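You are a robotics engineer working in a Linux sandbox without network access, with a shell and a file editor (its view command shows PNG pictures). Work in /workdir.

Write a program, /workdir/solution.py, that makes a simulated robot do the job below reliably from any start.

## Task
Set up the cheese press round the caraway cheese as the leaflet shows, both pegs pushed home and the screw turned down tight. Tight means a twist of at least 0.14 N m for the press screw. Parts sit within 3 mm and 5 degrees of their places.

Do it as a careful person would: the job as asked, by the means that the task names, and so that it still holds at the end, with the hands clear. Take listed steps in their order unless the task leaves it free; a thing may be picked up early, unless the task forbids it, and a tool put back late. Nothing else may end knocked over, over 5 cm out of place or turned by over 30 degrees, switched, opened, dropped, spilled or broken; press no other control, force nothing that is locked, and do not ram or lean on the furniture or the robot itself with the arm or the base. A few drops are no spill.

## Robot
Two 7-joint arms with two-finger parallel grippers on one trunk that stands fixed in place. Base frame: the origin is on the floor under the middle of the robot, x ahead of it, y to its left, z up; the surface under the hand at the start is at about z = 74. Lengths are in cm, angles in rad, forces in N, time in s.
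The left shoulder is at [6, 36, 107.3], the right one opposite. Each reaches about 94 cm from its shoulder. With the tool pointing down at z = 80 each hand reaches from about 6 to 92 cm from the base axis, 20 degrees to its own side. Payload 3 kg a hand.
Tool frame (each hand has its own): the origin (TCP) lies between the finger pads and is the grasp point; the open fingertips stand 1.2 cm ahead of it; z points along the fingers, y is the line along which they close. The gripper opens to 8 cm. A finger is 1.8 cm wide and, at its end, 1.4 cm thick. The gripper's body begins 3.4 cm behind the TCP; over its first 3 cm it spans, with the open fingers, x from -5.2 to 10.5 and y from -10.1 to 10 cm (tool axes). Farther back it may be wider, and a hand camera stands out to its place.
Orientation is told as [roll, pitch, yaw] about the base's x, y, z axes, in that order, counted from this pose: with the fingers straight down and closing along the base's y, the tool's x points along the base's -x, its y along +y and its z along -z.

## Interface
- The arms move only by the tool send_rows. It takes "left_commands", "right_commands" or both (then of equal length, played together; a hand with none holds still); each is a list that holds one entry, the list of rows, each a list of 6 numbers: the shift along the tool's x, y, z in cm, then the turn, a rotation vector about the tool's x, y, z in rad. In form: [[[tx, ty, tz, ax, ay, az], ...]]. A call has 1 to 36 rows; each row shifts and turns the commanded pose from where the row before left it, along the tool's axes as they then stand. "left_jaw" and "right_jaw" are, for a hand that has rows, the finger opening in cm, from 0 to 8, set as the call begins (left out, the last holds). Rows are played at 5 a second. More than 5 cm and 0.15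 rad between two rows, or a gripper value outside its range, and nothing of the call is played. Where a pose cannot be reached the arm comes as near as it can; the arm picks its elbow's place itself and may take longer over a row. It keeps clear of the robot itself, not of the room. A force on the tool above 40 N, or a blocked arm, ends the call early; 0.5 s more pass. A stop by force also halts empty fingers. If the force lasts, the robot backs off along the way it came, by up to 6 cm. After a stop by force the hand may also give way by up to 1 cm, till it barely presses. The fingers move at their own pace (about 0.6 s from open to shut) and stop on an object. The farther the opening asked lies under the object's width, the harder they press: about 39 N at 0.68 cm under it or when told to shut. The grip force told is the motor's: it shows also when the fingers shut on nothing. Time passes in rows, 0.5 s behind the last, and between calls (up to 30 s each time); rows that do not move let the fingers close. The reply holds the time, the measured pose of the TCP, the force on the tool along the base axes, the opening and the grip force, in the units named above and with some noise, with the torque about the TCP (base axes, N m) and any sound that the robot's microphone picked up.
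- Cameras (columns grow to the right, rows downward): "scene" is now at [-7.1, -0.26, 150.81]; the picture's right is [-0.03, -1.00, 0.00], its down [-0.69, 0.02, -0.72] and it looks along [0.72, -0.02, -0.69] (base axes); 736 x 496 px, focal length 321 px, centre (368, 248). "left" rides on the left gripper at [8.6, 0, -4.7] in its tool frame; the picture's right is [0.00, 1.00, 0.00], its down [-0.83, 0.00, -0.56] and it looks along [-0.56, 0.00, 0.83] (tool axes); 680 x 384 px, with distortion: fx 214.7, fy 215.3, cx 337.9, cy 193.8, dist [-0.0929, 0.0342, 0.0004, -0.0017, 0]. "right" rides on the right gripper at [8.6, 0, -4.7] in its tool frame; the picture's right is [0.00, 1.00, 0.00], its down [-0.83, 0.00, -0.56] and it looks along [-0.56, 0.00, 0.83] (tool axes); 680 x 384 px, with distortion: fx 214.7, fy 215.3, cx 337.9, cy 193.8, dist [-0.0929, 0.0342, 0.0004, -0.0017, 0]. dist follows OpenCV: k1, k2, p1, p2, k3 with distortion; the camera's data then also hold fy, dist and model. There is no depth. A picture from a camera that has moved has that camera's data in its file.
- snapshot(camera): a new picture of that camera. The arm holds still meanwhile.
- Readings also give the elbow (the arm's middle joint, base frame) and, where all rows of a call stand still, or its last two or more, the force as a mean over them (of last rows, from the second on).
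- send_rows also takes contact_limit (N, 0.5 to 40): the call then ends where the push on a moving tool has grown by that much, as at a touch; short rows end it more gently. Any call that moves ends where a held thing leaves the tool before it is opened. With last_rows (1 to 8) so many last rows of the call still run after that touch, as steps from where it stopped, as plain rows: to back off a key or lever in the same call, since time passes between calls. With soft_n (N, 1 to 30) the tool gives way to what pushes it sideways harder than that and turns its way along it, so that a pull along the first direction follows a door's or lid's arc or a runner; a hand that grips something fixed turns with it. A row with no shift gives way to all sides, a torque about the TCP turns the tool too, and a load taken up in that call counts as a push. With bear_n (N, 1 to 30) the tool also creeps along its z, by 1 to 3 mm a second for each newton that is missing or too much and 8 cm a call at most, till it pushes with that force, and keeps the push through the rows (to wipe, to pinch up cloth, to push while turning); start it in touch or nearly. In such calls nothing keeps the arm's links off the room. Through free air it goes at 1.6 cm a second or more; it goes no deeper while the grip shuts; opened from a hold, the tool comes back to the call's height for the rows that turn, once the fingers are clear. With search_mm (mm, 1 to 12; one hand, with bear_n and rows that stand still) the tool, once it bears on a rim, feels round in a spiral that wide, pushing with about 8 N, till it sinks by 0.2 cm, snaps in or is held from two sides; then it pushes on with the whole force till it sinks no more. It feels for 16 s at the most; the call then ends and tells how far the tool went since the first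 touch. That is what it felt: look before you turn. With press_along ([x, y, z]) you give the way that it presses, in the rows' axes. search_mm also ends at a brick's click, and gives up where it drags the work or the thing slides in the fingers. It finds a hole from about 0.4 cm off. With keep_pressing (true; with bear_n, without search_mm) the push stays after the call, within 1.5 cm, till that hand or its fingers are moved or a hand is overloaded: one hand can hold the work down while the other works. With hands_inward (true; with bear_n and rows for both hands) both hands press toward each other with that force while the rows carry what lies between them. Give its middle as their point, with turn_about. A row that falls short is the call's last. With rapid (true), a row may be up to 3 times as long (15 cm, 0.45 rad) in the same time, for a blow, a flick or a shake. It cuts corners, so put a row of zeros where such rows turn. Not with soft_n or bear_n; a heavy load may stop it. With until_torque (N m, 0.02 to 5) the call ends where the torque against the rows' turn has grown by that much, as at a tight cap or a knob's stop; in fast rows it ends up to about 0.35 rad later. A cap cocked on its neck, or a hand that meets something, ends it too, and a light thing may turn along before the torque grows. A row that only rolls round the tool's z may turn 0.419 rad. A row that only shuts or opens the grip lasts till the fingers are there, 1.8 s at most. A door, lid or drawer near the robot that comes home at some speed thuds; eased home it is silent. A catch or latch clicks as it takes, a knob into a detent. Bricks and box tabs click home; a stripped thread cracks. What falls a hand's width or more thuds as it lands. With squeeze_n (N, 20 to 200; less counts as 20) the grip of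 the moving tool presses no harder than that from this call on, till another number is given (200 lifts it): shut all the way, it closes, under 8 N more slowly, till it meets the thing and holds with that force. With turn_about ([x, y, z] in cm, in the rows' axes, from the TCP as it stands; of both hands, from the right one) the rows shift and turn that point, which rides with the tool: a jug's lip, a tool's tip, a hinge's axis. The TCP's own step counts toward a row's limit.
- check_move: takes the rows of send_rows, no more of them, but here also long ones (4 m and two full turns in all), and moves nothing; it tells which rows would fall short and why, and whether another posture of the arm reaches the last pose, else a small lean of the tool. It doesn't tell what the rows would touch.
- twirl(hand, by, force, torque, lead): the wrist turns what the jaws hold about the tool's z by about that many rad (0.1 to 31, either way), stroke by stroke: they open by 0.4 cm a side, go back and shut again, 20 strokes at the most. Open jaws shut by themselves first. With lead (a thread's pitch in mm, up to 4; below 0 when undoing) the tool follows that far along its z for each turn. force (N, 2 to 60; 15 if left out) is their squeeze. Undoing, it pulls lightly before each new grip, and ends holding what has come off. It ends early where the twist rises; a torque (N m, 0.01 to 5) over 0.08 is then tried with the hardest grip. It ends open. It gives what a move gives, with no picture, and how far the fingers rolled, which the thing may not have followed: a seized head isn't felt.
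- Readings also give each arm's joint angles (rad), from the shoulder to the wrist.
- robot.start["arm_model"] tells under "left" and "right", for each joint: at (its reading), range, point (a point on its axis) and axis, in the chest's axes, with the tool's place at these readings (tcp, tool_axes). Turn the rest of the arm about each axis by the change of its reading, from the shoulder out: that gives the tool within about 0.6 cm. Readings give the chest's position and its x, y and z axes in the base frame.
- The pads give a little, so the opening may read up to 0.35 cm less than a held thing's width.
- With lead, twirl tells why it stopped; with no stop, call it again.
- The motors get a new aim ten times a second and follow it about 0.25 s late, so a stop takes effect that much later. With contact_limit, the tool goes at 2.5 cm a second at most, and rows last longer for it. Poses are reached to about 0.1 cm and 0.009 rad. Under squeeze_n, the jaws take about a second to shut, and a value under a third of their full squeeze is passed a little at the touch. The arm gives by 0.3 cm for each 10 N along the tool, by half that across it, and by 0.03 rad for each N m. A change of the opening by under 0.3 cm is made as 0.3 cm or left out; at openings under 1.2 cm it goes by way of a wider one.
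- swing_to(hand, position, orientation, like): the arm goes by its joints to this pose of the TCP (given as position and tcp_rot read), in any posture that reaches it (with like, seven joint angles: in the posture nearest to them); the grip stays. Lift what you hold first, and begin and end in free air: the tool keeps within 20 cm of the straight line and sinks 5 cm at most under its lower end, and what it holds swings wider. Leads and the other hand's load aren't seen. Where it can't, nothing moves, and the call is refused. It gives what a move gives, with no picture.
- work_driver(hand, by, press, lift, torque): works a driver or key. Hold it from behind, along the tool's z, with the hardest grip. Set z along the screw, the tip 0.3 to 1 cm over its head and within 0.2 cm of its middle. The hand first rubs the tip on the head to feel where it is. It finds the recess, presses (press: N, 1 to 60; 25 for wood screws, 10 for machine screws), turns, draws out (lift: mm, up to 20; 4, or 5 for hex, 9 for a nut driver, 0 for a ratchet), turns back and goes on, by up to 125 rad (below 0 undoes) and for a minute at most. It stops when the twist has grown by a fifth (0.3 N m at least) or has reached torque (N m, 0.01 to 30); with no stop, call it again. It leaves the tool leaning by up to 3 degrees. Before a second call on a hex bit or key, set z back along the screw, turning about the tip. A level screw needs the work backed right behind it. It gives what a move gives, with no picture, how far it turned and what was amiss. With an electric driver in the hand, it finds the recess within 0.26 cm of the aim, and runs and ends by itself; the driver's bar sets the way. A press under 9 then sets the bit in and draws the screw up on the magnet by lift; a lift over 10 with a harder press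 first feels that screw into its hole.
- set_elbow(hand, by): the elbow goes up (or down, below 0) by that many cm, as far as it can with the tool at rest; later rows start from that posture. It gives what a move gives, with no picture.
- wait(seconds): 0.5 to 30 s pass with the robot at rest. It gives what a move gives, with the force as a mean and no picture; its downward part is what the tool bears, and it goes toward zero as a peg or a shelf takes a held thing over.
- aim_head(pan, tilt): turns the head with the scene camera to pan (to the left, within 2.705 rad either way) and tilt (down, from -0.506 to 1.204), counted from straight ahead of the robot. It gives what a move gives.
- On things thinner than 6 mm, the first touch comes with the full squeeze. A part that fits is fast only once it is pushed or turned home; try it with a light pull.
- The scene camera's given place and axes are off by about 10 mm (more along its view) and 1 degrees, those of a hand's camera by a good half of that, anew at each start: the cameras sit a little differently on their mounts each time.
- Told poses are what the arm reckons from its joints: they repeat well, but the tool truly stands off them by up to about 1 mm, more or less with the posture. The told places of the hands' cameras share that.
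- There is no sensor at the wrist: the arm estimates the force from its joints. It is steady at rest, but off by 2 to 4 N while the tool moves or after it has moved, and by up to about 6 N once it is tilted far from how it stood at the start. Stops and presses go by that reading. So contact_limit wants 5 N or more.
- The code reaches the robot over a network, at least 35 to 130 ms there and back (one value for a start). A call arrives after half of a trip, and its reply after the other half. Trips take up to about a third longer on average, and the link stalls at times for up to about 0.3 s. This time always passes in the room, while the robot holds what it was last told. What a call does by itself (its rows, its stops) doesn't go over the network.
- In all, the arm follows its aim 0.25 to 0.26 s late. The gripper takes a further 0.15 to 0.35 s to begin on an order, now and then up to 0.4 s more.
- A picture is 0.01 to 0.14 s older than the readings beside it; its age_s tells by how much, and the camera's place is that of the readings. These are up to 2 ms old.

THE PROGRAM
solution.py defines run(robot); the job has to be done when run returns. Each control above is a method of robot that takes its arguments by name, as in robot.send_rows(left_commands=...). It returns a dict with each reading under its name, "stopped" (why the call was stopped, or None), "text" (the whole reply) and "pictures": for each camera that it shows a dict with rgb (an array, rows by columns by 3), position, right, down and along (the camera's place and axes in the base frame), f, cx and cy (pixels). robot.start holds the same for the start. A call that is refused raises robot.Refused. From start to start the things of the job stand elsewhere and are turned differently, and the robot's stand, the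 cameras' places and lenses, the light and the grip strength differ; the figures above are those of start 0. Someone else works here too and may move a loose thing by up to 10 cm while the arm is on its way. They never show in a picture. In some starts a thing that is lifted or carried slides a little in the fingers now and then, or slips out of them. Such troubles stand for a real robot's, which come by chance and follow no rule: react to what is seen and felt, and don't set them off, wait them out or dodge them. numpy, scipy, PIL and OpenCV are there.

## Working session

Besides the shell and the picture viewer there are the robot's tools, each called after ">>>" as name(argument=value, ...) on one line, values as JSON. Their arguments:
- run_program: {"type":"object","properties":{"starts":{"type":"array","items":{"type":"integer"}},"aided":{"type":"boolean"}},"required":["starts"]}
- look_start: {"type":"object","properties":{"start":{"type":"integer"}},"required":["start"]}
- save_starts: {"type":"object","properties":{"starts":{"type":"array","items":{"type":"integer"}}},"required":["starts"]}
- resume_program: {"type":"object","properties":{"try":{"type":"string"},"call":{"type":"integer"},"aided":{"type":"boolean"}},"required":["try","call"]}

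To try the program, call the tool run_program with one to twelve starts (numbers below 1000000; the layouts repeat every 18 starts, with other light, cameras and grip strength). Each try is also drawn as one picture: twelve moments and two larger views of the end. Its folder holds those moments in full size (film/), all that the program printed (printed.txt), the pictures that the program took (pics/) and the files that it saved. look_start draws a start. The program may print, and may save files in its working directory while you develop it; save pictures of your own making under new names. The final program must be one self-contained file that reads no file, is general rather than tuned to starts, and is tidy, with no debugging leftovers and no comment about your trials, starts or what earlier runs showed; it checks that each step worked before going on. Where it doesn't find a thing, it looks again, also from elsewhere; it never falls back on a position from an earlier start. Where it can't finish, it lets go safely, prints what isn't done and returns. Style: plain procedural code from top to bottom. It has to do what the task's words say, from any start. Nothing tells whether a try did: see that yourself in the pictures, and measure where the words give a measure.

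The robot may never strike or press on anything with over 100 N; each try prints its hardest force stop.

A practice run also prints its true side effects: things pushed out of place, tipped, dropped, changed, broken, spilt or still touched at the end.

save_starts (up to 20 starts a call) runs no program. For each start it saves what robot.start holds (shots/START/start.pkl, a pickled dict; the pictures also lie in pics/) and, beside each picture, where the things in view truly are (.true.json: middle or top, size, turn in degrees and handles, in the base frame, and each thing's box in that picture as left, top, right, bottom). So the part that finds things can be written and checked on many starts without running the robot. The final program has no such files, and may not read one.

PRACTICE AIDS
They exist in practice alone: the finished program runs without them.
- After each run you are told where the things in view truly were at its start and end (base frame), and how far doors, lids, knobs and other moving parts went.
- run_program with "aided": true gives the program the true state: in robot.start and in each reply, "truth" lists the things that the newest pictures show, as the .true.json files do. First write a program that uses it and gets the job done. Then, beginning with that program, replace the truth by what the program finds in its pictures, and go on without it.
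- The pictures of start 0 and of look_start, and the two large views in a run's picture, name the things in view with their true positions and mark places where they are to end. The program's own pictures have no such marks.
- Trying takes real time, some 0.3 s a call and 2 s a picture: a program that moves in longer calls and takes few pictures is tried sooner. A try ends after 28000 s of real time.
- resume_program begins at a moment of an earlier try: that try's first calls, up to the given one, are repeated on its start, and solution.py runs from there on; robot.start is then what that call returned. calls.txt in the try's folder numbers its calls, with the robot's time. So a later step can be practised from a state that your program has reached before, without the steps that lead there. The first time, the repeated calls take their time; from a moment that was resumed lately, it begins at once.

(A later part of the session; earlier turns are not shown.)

View /workdir/v/a.png

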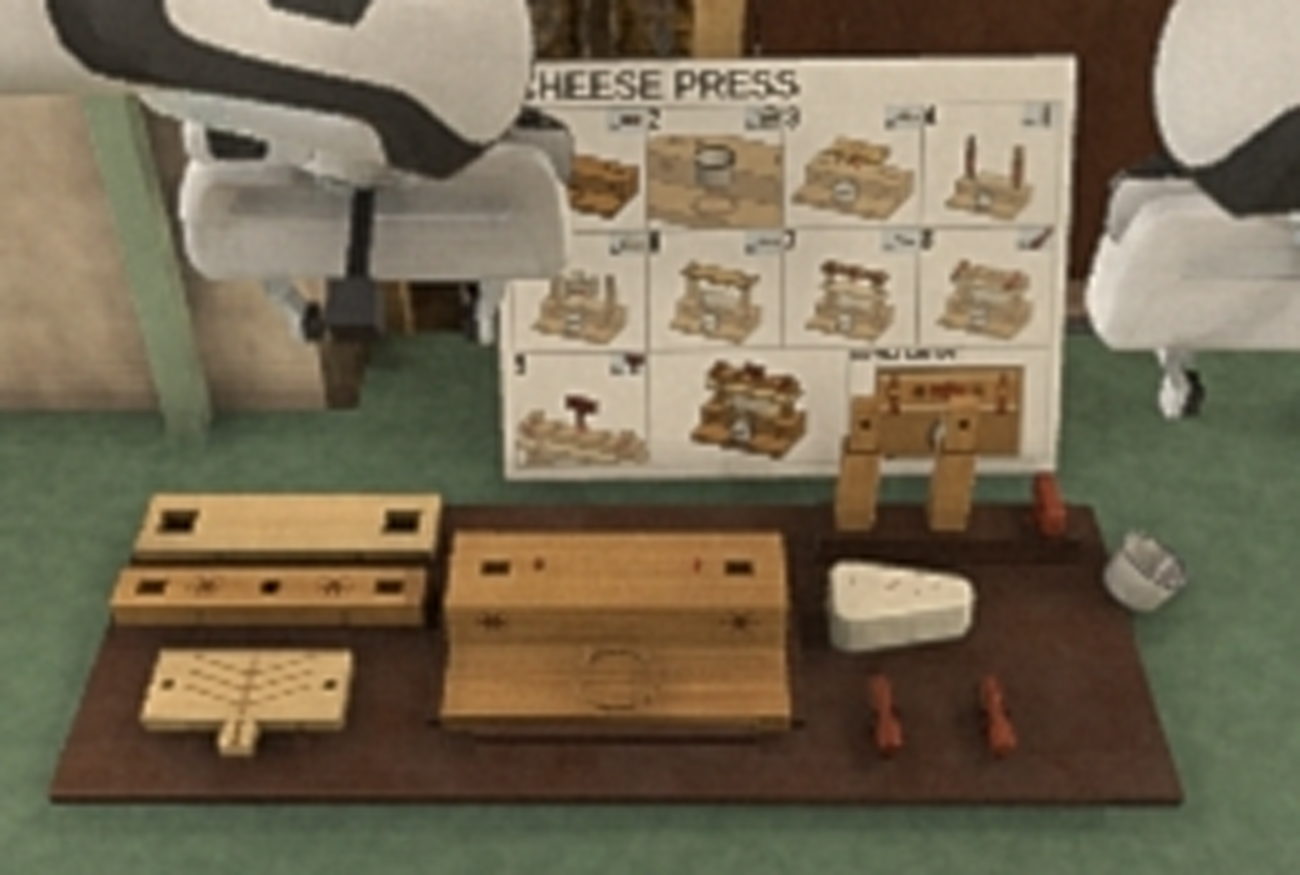

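View /workdir/v/b.png

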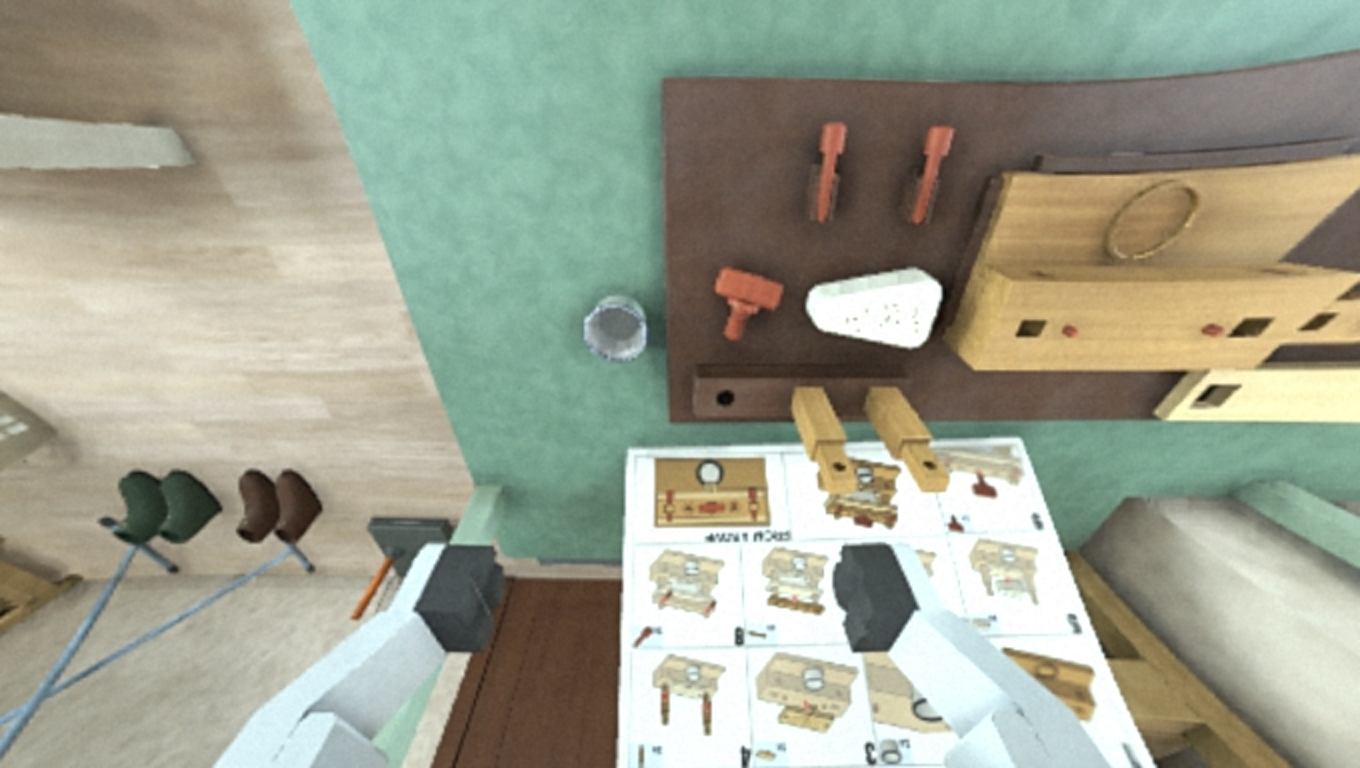

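```bash
cd /workdir; cat > base_dev.py <<'E'
import numpy as np, cv2, pickle, time
from scipy.spatial.transform import Rotation as Rot
R0=np.diag([-1.,1,-1])
S={}
def rot(r=0,p=0,y=0): return Rot.from_euler('xyz',[r,p,y]).as_matrix()@R0
def pose(h):
    r=S['r']; return np.array(r[h+'_position'],float), rot(*r[h+'_tcp_rot'])
def rows_to(p0,Ra,p1,Rb,step=4.0,turn=0.12,n=None):
    rv=Rot.from_matrix(Ra.T@Rb).as_rotvec(); d=np.array(p1)-p0
    if n is None: n=max(1,int(np.ceil(max(np.linalg.norm(d)/step,np.linalg.norm(rv)/turn))))
    out=[]
    for i in range(n):
        Ri=Ra@Rot.from_rotvec(rv*i/n).as_matrix()
        out.append([float(v) for v in np.r_[Ri.T@d/n,rv/n]])
    return out
def send(h,rows,jaw=None,**k):
    k[h+'_commands']=[rows]
    if jaw is not None: k[h+'_jaw']=float(jaw)
    r=S['robot'].send_rows(**k); S['r']=r
    if r['stopped']: print('STOP',r['stopped'])
    return r
def move(h,p,R=None,step=4.0,turn=0.12,jaw=None,**k):
    p0,Ra=pose(h)
    if R is None: R=Ra
    rows=rows_to(p0,Ra,p,R,step,turn)
    for i in range(0,len(rows),36):
        r=send(h,rows[i:i+36],jaw,**k)
        if r['stopped']: break
    return r
def show(h,tag=''):
    r=S['r']; print(tag,r['time_s'],r[h+'_position'],r[h+'_tcp_rot'],'F',r[h+'_force'],'T',r[h+'_wrist_torque'],'w',r[h+'_width'],r[h+'_finger_force'],'q',r[h+'_joint angles'])
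def snap(c,name=None):
    r=S['robot'].snapshot(camera=c); 
    if c+'_position' in r or c=='scene' and 'left_position' in r: S['r']=r
    if name: pickle.dump(r,open(name+'.pkl','wb'))
    return r
E
cat base_dev.py > solution.py; cat >> solution.py <<'E'
def run(robot):
    import os
    print(os.getcwd(), [a for a in dir(robot) if not a.startswith('_')])
    S['robot']=robot; S['r']=robot.start
    print(robot.start['text'])
    print(robot.start.get('truth'))
    r=move('left',[55,40,105],rot())
    print(r['text']); print(r.keys(), r['pictures'].keys())
    # leaflet
    for (x,y,z) in [(68,-9,100),(76,2,100),(76,-9,100),(76,-20,100),(74,2,94),(74,-9,94),(74,-20,94)]:
        r=move('right',[x,y,z],rot(0,-0.35,0)); show('right')
        r=snap('right')
    print(r['text'])
E
```

```text
(no output)
```

>>> run_program(starts=[12], aided=true)

```text
start 12: the program ran to its end; ended at 15 s after 15 calls; force stops 0; side effects: none; picture: runs/003_start12/film.png
truly, at the start (base frame, cm): whey cup middle [65.0, -28.0, 76.7], turned -90.0 degrees; drain board middle [56.4, 24.5, 76.6], turned -90.0 degrees; press post middle [73.0, -15.5, 81.7], turned -90.0 degrees; press post middle [73.0, -22.0, 81.7], turned -90.0 degrees; caraway cheese middle [65.0, -18.0, 76.9], turned -90.0 degrees; pressing board middle [73.5, 24.5, 76.6], turned -90.0 degrees; press crossbar middle [66.0, 24.5, 76.9], turned -90.0 degrees; press peg middle [55.5, -16.0, 76.8], turned -90.0 degrees; press peg middle [55.5, -23.0, 76.8], turned -90.0 degrees; press screw middle [73.0, -29.0, 77.8], turned 0.0 degrees; cheese press base middle [61.9, 1.0, 78.2], turned -90.0 degrees; dark work board middle [64.0, 1.0, 75.9], turned -90.0 degrees; cheese press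 leaflet middle [90.3, -9.1, 87.3], turned -92.0 degrees
truly, at the end (base frame, cm): whey cup middle [65.0, -28.0, 76.7], turned -90.0 degrees; drain board middle [56.4, 24.5, 76.6], turned -90.0 degrees; press post middle [73.0, -15.5, 81.7], turned -90.0 degrees; press post middle [73.0, -22.0, 81.7], turned -90.0 degrees; caraway cheese middle [65.0, -18.0, 76.9], turned -90.0 degrees; pressing board middle [73.5, 24.5, 76.6], turned -90.0 degrees; press crossbar middle [66.0, 24.5, 76.9], turned -90.0 degrees; press peg middle [55.5, -16.0, 76.8], turned -90.0 degrees; press peg middle [55.5, -23.0, 76.8], turned -90.0 degrees; press screw middle [73.0, -29.0, 77.8], turned 0.0 degrees; cheese press leaflet middle [90.3, -9.1, 87.3], turned -92.0 degrees; cheese press base middle [61.9, 1.0, 78.2], turned -90.0 degrees; dark work board middle [64.0, 1.0, 75.9], turned -90.0 degrees; half-litre mushroom jar middle [112.1, -2.4, 97.7], turned -11.0 degrees; key dish middle [76.5, 74.0, 85.6], turned -77.0 degrees
truly, parts that move: work kitchen light switch turns from 0 (shut) to 14 (open) degrees: 14 at the start, 14 to 14 on the way, 14 at the end
{'name': 'cheese press leaflet', 'centre': [90.3, -9.1, 87.3], 'size': [42.0, 19.3, 26.5], 'yaw': -92.0, 'tilt': 0, 'foot_top_z': [74.0, 100.5]}]
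time_s: 2.0
left_position: [54.99, 40.03, 105.05]
left_tcp_rot: [-0.003, 0.0, -0.002]
left_force: [0.1, 0.0, 1.4]
left_wrist_torque: [0.0, -0.13, -0.15]
left_width: 7.99
left_finger_force: 0.1
left_joint angles: [0.04, -0.145, -0.12, 2.292, -0.016, 0.993, -0.072]
left_elbow: [9.59, 36.81, 139.8]
right_position: [55.66, -28.77, 104.29]
right_tcp_rot: [0.0, 0.0, 0.0]
right_force: [0.0, -0.5, 0.2]
right_wrist_torque: [-0.05, -0.3, 0.21]
right_width: 7.99
right_finger_force: 0.1
right_joint angles: [0.093, -0.105, 0.052, 2.267, 0.007, 0.979, 0.14]
right_elbow: [10.8, -35.11, 139.6]
left joints allow a turn about the tool's z of: [3.665, -2.094]
chest position: [0.01, -0.02, 107.32]
chest axes: [[1.0, 0.0, -0.0001], [0.0, 1.0, 0.0002], [0.0001, -0.0002, 1.0]]
head pan, tilt: [0.077, 0.817]
dict_keys(['stopped', 'text', 'time_s', 'left_position', 'left_tcp_rot', 'left_force', 'left_wrist_torque', 'left_width', 'left_finger_force', 'left_joint angles', 'left_elbow', 'right_position', 'right_tcp_rot', 'right_force', 'right_wrist_torque', 'right_width', 'right_finger_force', 'right_joint angles', 'right_elbow', "left joints allow a turn about the tool's z of", 'chest position', 'chest axes', 'head pan, tilt', 'truth', 'pictures']) dict_keys([])
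 4.0 [68.04, -8.94, 100.0] [-0.002, -0.347, 0.002] F [1.8, 0.5, -0.3] T [-0.27, -0.03, 0.34] w 7.99 0.1 q [0.302, 0.328, 0.133, 1.918, -0.326, 0.604, 0.661]
 5.7 [75.94, 1.97, 100.07] [0.004, -0.351, -0.002] F [0.8, 1.1, -1.7] T [-0.29, -0.01, 0.47] w 7.99 0.1 q [0.429, 0.71, 0.133, 1.302, -0.339, 0.85, 0.707]
 7.8 [76.1, -8.94, 100.08] [-0.003, -0.354, 0.003] F [1.4, -0.1, -1.2] T [-0.09, -0.21, 0.28] w 7.99 0.1 q [0.281, 0.543, 0.126, 1.587, -0.305, 0.707, 0.578]
 9.2 [75.93, -20.03, 99.97] [0.003, -0.347, 0.0] F [0.8, 0.2, -1.8] T [-0.03, -0.11, 0.33] w 7.99 0.0 q [0.113, 0.435, 0.133, 1.768, -0.223, 0.613, 0.386]
 12.1 [74.08, 1.79, 93.94] [0.0, -0.351, -0.003] F [0.5, 1.5, -1.7] T [-0.21, -0.19, 0.21] w 7.99 0.2 q [0.464, 0.719, 0.084, 1.443, -0.358, 0.705, 0.764]
 13.6 [73.9, -8.9, 93.99] [0.002, -0.351, -0.003] F [0.3, 1.9, -0.6] T [-0.24, -0.29, 0.35] w 7.99 0.1 q [0.316, 0.564, 0.086, 1.716, -0.328, 0.559, 0.635]
 14.9 [74.1, -20.06, 94.05] [0.002, -0.351, -0.003] F [1.5, 1.1, -0.5] T [-0.29, -0.05, 0.18] w 7.99 0.0 q [0.14, 0.473, 0.098, 1.876, -0.267, 0.464, 0.44]
taken
```

```bash
cd /workdir; ls -R runs/003_start12; head -c 1500 runs/003_start12/printed.txt; cat runs/003_start12/calls.txt; cd runs/003_start12/pics; python3 - <<'E'
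import cv2,glob,numpy as np
fs=sorted(glob.glob('*right.png')); print(fs)
for i,f in enumerate(fs):
    im=cv2.imread(f)[::-1,::-1]
    cv2.imwrite(f'/workdir/v/l{i}.png',cv2.resize(im,None,fx=2.2,fy=2.2,interpolation=cv2.INTER_CUBIC))
E
```

```text
runs/003_start12:
calls.txt
film
film.png
pics
printed.txt
solution.py

runs/003_start12/film:
00_0s.png
01_0s.png
02_6s.png
03_6s.png
04_6s.png
05_6s.png
06_12s.png
07_12s.png
08_12s.png
09_12s.png
10_15s.png
11_15s.png

runs/003_start12/pics:
000_left.json
000_left.png
000_right.json
000_right.png
000_scene.json
000_scene.png
003_right.json
003_right.png
006_right.json
006_right.png
008_right.json
008_right.png
010_right.json
010_right.png
013_right.json
013_right.png
015_right.json
015_right.png
017_right.json
017_right.png
/workdir/runs/003_start12 ['Refused', 'start']
time_s: 0.0
left_position: [63.2, 14.75, 101.36]
left_tcp_rot: [0.0, 0.0, 0.0]
left_force: [0.0, 0.0, 0.0]
left_wrist_torque: [0.0, 0.0, 0.0]
left_width: 7.99
left_finger_force: 0.0
left_joint angles: [0.278, 0.241, 0.084, 1.906, -0.023, 0.997, 0.372]
left_elbow: [20.72, 31.09, 136.01]
right_position: [55.64, -28.77, 104.3]
right_tcp_rot: [0.0, 0.0, 0.0]
right_force: [0.0, 0.0, 0.0]
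right_wrist_torque: [0.0, 0.0, 0.0]
right_width: 7.99
right_finger_force: 0.0
right_joint angles: [0.091, -0.105, 0.052, 2.267, 0.007, 0.979, 0.14]
right_elbow: [10.8, -35.11, 139.6]
chest position: [-0.0, -0.0, 107.32]
chest axes: [[1.0, 0.0, 0.0], [0.0, 1.0, 0.0], [0.0, 0.0, 1.0]]
head pan, tilt: [0.077, 0.817]
[{'name': 'whey cup', 'centre': [65.0, -28.0, 76.7], 'size': [5.0, 5.0, 3.0], 'yaw': -90.0, 'tilt': 0, 'foot_top_z': [75.2, 78.2]}, {'name': 'drain board', 'centre': [56.4, 24.5, 76.6], 'size': [12.4, 7.9, 1.2], 'yaw': -90.0, 'tilt': 0, 'foot_top_z': [76.0, 77.2]}, {'name': 'press post', 'centre': [73.0, -15.5, 81.7], 'size': [2.4, 2.4, 12.8], 'yaw': -90.0, 'tilt': 0, 'foot_top_z': [75.3, 88.1]}, {'name': 'press post', 'centre': [73.0, -22.0, 81.7], 'size': [2.4, 2.4, 12.8], 'yaw': -90.0, 'tilt': 0, 'foot_top_z': [75.3, 88.1]}, {'name': 'caraway cheese', 'centre': [65.0, -18.0, 76.9], 'size': [9.3, 5.6, 3.4], 'yaw': -90.0, 'tilt': 0, 'foot_top_z': [75.2, 78.6]}, {'name': 'pressing board', 'centre': [73.5, 24.5, 76.6], 'size': [20.8, 5.8, 1.2]1 2.0 s send_rows
2 4.0 s send_rows
3 4.0 s snapshot
4 5.7 s send_rows
5 5.8 s snapshot
6 7.8 s send_rows
7 7.8 s snapshot
8 9.2 s send_rows
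9 9.3 s snapshot
10 12.1 s send_rows
11 12.4 s snapshot
12 13.6 s send_rows
13 13.7 s snapshot
14 14.9 s send_rows
15 15.0 s snapshot
['000_right.png', '003_right.png', '006_right.png', '008_right.png', '010_right.png', '013_right.png', '015_right.png', '017_right.png']
```

View /workdir/v/l1.png

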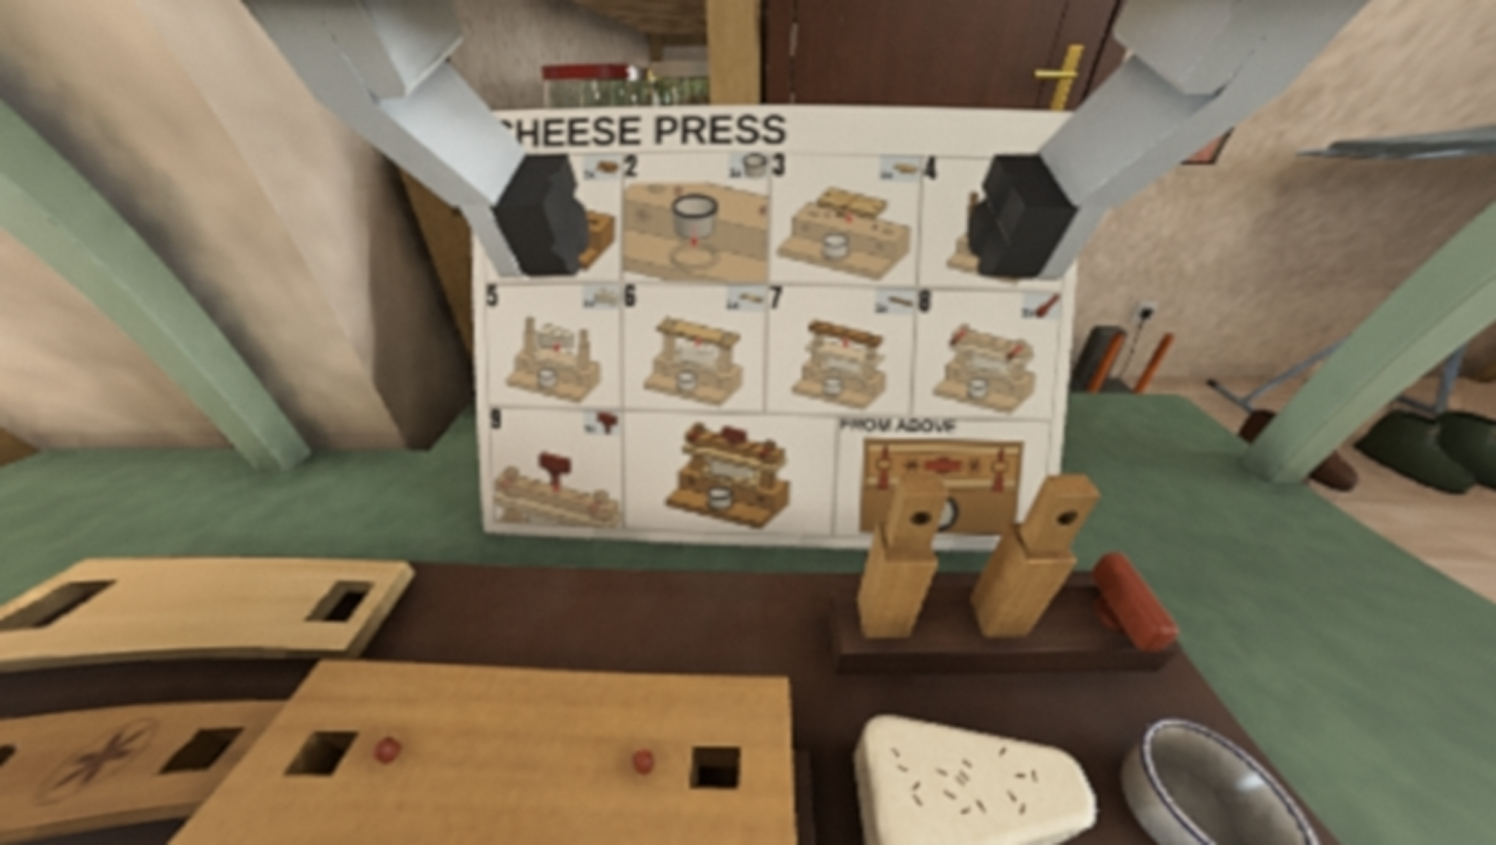

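View /workdir/v/l3.png

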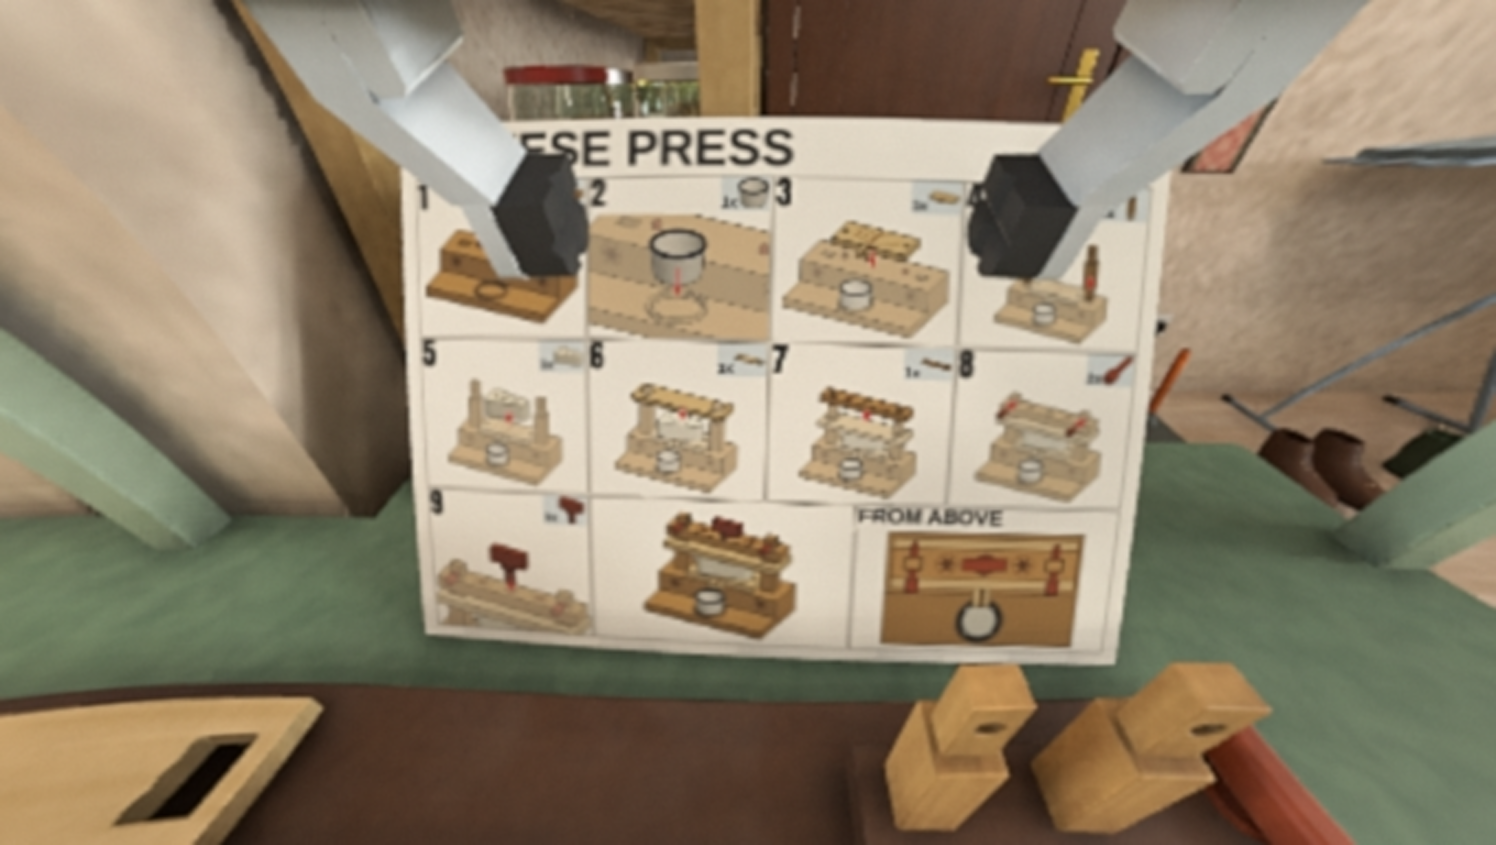

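View /workdir/v/l6.png

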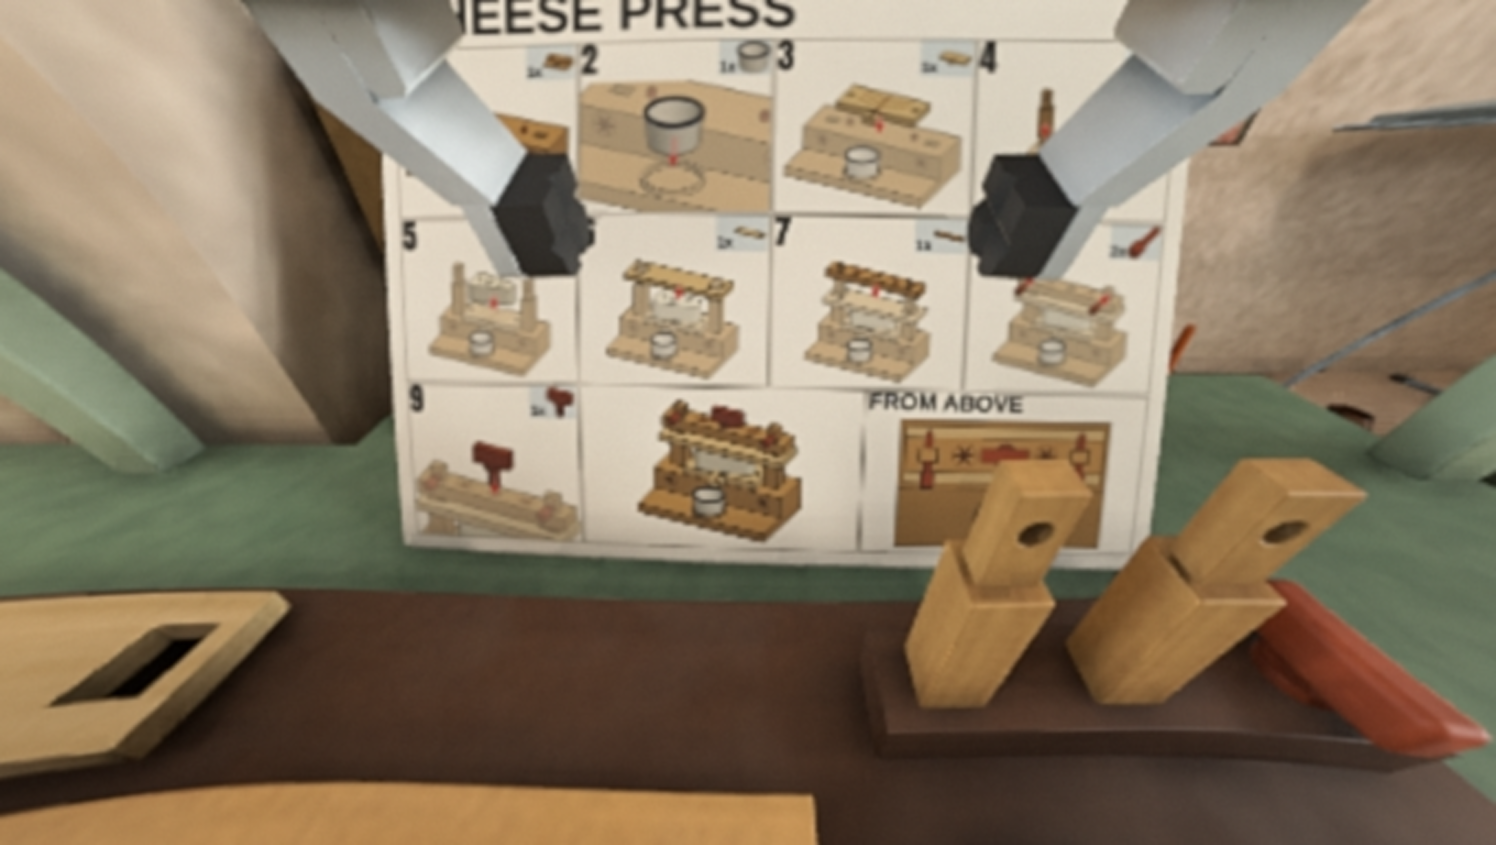

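View /workdir/runs/003_start12/film.png

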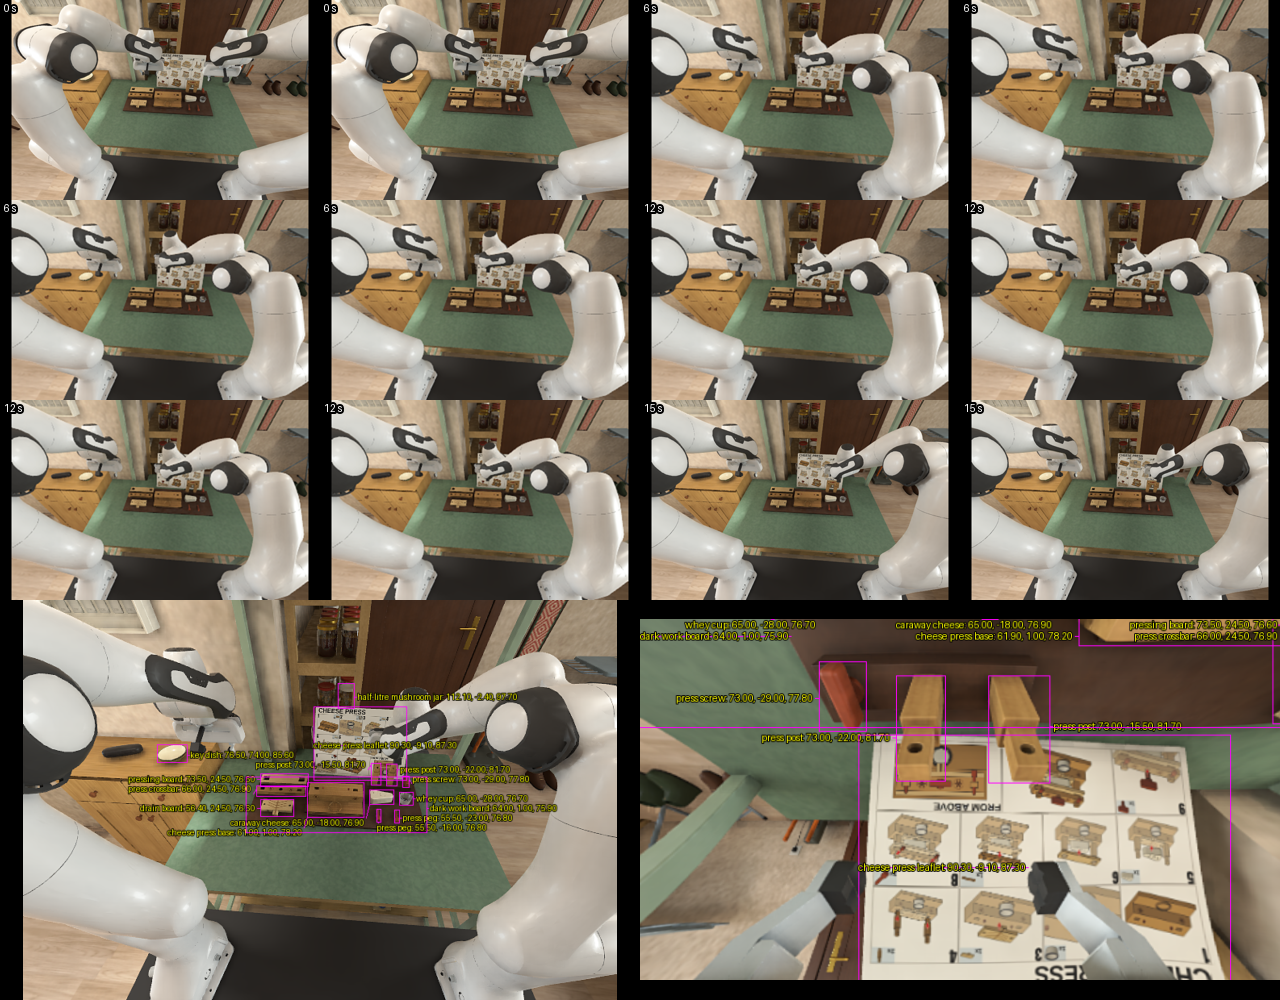

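```bash
cd /workdir; cat base_dev.py > solution.py; cat >> solution.py <<'E'
def run(robot):
    S['robot']=robot; S['r']=robot.start
    r=move('left',[55,45,105],rot())
    # leaflet close: plane from x=81,z=74 to ...
    for (x,y,z) in [(80,7,96),(81,6,92),(80,-4,92),(80,-4,87),(78,-4,84)]:
        r=move('right',[x,y,z],rot(0,-0.3,0)); show('right')
        r=snap('right')
    r=move('right',[66,-4,100],rot(0,0,0))
    r=move('right',[50,-35,105],rot(0,0,0))
    r=snap('scene')
E
```

```text
(no output)
```

```bash
cd /workdir; cat base_dev.py > solution.py; cat >> solution.py <<'E'
def run(robot):
    S['robot']=robot; S['r']=robot.start
    r=move('left',[55,45,105],rot())
    move('right',[70,0,102],rot(0,-0.3,0))
    for i,(x,y,z,p) in enumerate([(86,6.6,93,-.5),(86,-3,93,-.5),(81,-2,86,-.3),(81,6,86,-.3),(81,0,97,-.3),(86,-22,96,-.3),(83,-22,94,0)]):
        r=move('right',[x,y,z],rot(0,p,0)); show('right')
        r=snap('right',f'leaf{i}')
    r=move('right',[66,-20,100],rot(0,0,0))
    # straight-down camera views
    for i,(x,y,z) in enumerate([(65,-22,96),(58,-20,90),(62,1,96)]):
        r=move('right',[x+4.5,y,z-8.7+4],rot(0,0.3,0)); show('right')
        r=snap('right',f'top{i}')
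    r=move('right',[50,-35,105],rot(0,0,0))
    for i,(x,y,z) in enumerate([(58,24.5,90),(70,24.5,90)]):
        r=move('left',[x+4.5,y,z-8.7+4],rot(0,0.3,0)); show('left')
        r=snap('left',f'topl{i}')
E
```

```text
(no output)
```

>>> run_program(starts=[12], aided=true)

```text
start 12: the program ran to its end; ended at 33 s after 28 calls; force stops 0; side effects: none; picture: runs/004_start12/film.png
truly, at the start (base frame, cm): whey cup middle [65.0, -28.0, 76.7], turned -90.0 degrees; drain board middle [56.4, 24.5, 76.6], turned -90.0 degrees; press post middle [73.0, -15.5, 81.7], turned -90.0 degrees; press post middle [73.0, -22.0, 81.7], turned -90.0 degrees; caraway cheese middle [65.0, -18.0, 76.9], turned -90.0 degrees; pressing board middle [73.5, 24.5, 76.6], turned -90.0 degrees; press crossbar middle [66.0, 24.5, 76.9], turned -90.0 degrees; press peg middle [55.5, -16.0, 76.8], turned -90.0 degrees; press peg middle [55.5, -23.0, 76.8], turned -90.0 degrees; press screw middle [73.0, -29.0, 77.8], turned 0.0 degrees; cheese press base middle [61.9, 1.0, 78.2], turned -90.0 degrees; dark work board middle [64.0, 1.0, 75.9], turned -90.0 degrees; cheese press leaflet middle [90.3, -9.1, 87.3], turned -92.0 degrees
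truly, at the end (base frame, cm): whey cup middle [65.0, -28.0, 76.7], turned -90.0 degrees; drain board middle [56.4, 24.5, 76.6], turned -90.0 degrees; press post middle [73.0, -15.5, 81.7], turned -90.0 degrees; press post middle [73.0, -22.0, 81.7], turned -90.0 degrees; caraway cheese middle [65.0, -18.0, 76.9], turned -90.0 degrees; pressing board middle [73.5, 24.5, 76.6], turned -90.0 degrees; press crossbar middle [66.0, 24.5, 76.9], turned -90.0 degrees; press peg middle [55.5, -16.0, 76.8], turned -90.0 degrees; press peg middle [55.5, -23.0, 76.8], turned -90.0 degrees; press screw middle [73.0, -29.0, 77.8], turned 0.0 degrees; cheese press base middle [61.9, 1.0, 78.2], turned -90.0 degrees; dark work board middle [64.0, 1.0, 75.9], turned -90.0 degrees; cheese press leaflet middle [90.3, -9.1, 87.3], turned -92.0 degrees; work kitchen light switch middle [90.1, 51.0, 110.0], turned to 14.0 degrees (shut 0.0, open 14.0); one-litre beetroot jar middle [113.1, 10.9, 76.0], turned 13.0 degrees; half-litre mushroom jar middle [112.6, 8.1, 97.7], turned 1.0 degrees
truly, parts that move: work kitchen light switch turns from 0 (shut) to 14 (open) degrees: 14 at the start, 14 to 14 on the way, 14 at the end
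 7.4 [83.66, 5.71, 94.23] [-0.002, -0.475, 0.0] F [1.5, -0.6, -1.6] T [0.11, -0.06, 0.4] w 7.99 0.0 q [0.515, 1.319, 0.075, 0.407, -0.356, 1.021, 0.646]
 8.9 [85.99, -2.99, 93.0] [0.007, -0.502, 0.002] F [0.1, 0.7, -1.6] T [-0.18, -0.1, 0.39] w 7.99 0.0 q [0.37, 1.028, 0.075, 0.984, -0.386, 0.691, 0.634]
 11.1 [81.04, -2.02, 85.97] [-0.004, -0.297, -0.004] F [1.3, 1.1, -1.7] T [-0.21, -0.25, 0.42] w 7.99 0.1 q [0.368, 1.038, 0.122, 1.075, -0.326, 0.784, 0.623]
 13.0 [80.78, 5.92, 86.01] [0.005, -0.304, 0.0] F [0.6, 1.0, -2.0] T [-0.21, -0.19, 0.32] w 7.99 0.1 q [0.531, 1.372, 0.024, 0.459, -0.197, 1.052, 0.609]
 15.4 [81.32, 0.19, 97.04] [-0.007, -0.297, 0.004] F [1.4, 0.8, -0.5] T [-0.2, -0.19, 0.21] w 7.99 0.0 q [0.457, 0.96, 0.03, 0.925, -0.192, 1.002, 0.552]
 17.3 [85.88, -21.99, 95.89] [0.004, -0.295, 0.003] F [-0.1, 2.0, 0.7] T [-0.23, -0.37, 0.13] w 7.99 0.0 q [0.147, 0.817, 0.049, 1.215, -0.113, 0.82, 0.237]
 18.7 [83.08, -21.93, 94.04] [0.003, -0.004, -0.002] F [0.6, 0.8, -1.2] T [-0.22, -0.05, 0.26] w 7.99 0.0 q [0.14, 0.946, 0.075, 0.951, -0.063, 1.243, 0.206]
 21.8 [69.49, -22.01, 91.4] [0.0, 0.304, 0.0] F [0.3, 2.5, -0.3] T [-0.36, -0.16, 0.31] w 7.99 0.2 q [0.122, 0.66, 0.099, 1.478, 0.002, 1.304, 0.209]
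 23.1 [62.5, -20.05, 85.2] [-0.002, 0.3, -0.002] F [0.1, 0.2, -0.1] T [0.05, -0.22, 0.26] w 7.99 0.2 q [0.148, 0.564, 0.119, 1.822, 0.014, 1.051, 0.25]
 25.1 [66.49, 1.07, 91.28] [-0.003, 0.302, -0.002] F [-0.6, 0.3, 0.0] T [-0.03, -0.27, 0.22] w 7.99 0.0 q [0.398, 0.873, 0.18, 1.129, 0.01, 1.412, 0.532]
 30.9 [62.47, 24.64, 85.37] [0.002, 0.293, 0.0] F [1.3, 2.4, 0.3] T [-0.3, 0.08, -0.12] w 7.99 0.0 q [0.176, 0.529, 0.009, 1.871, 0.054, 1.033, 0.15]
 32.7 [74.5, 24.55, 85.27] [0.002, 0.304, 0.0] F [1.7, 1.6, 2.0] T [-0.07, -0.16, -0.02] w 7.99 0.1 q [0.152, 0.908, 0.002, 1.201, 0.044, 1.333, 0.136]
```

```bash
cd /workdir; python3 - <<'E'
import cv2,pickle,numpy as np
def L(n,c='right'): return pickle.load(open(f'runs/004_start12/{n}.pkl','rb'))['pictures'][c]['rgb'][::-1,::-1,::-1]
def U(im,s): return cv2.resize(im,None,fx=s,fy=s,interpolation=cv2.INTER_CUBIC)
a=[U(L(f'leaf{i}')[110:370,170:510],2.2) for i in (0,1,2,6)]
cv2.imwrite('v/a.png',np.vstack([np.hstack(a[:2]),np.hstack(a[2:])]))
a=[U(L('top0'),1.2),U(L('top1'),1.2),U(L('top2'),1.2),U(L('topl0','left'),1.2)]
cv2.imwrite('v/b.png',np.vstack([np.hstack(a[:2]),np.hstack(a[2:])]))
E
```

```text
(no output)
```

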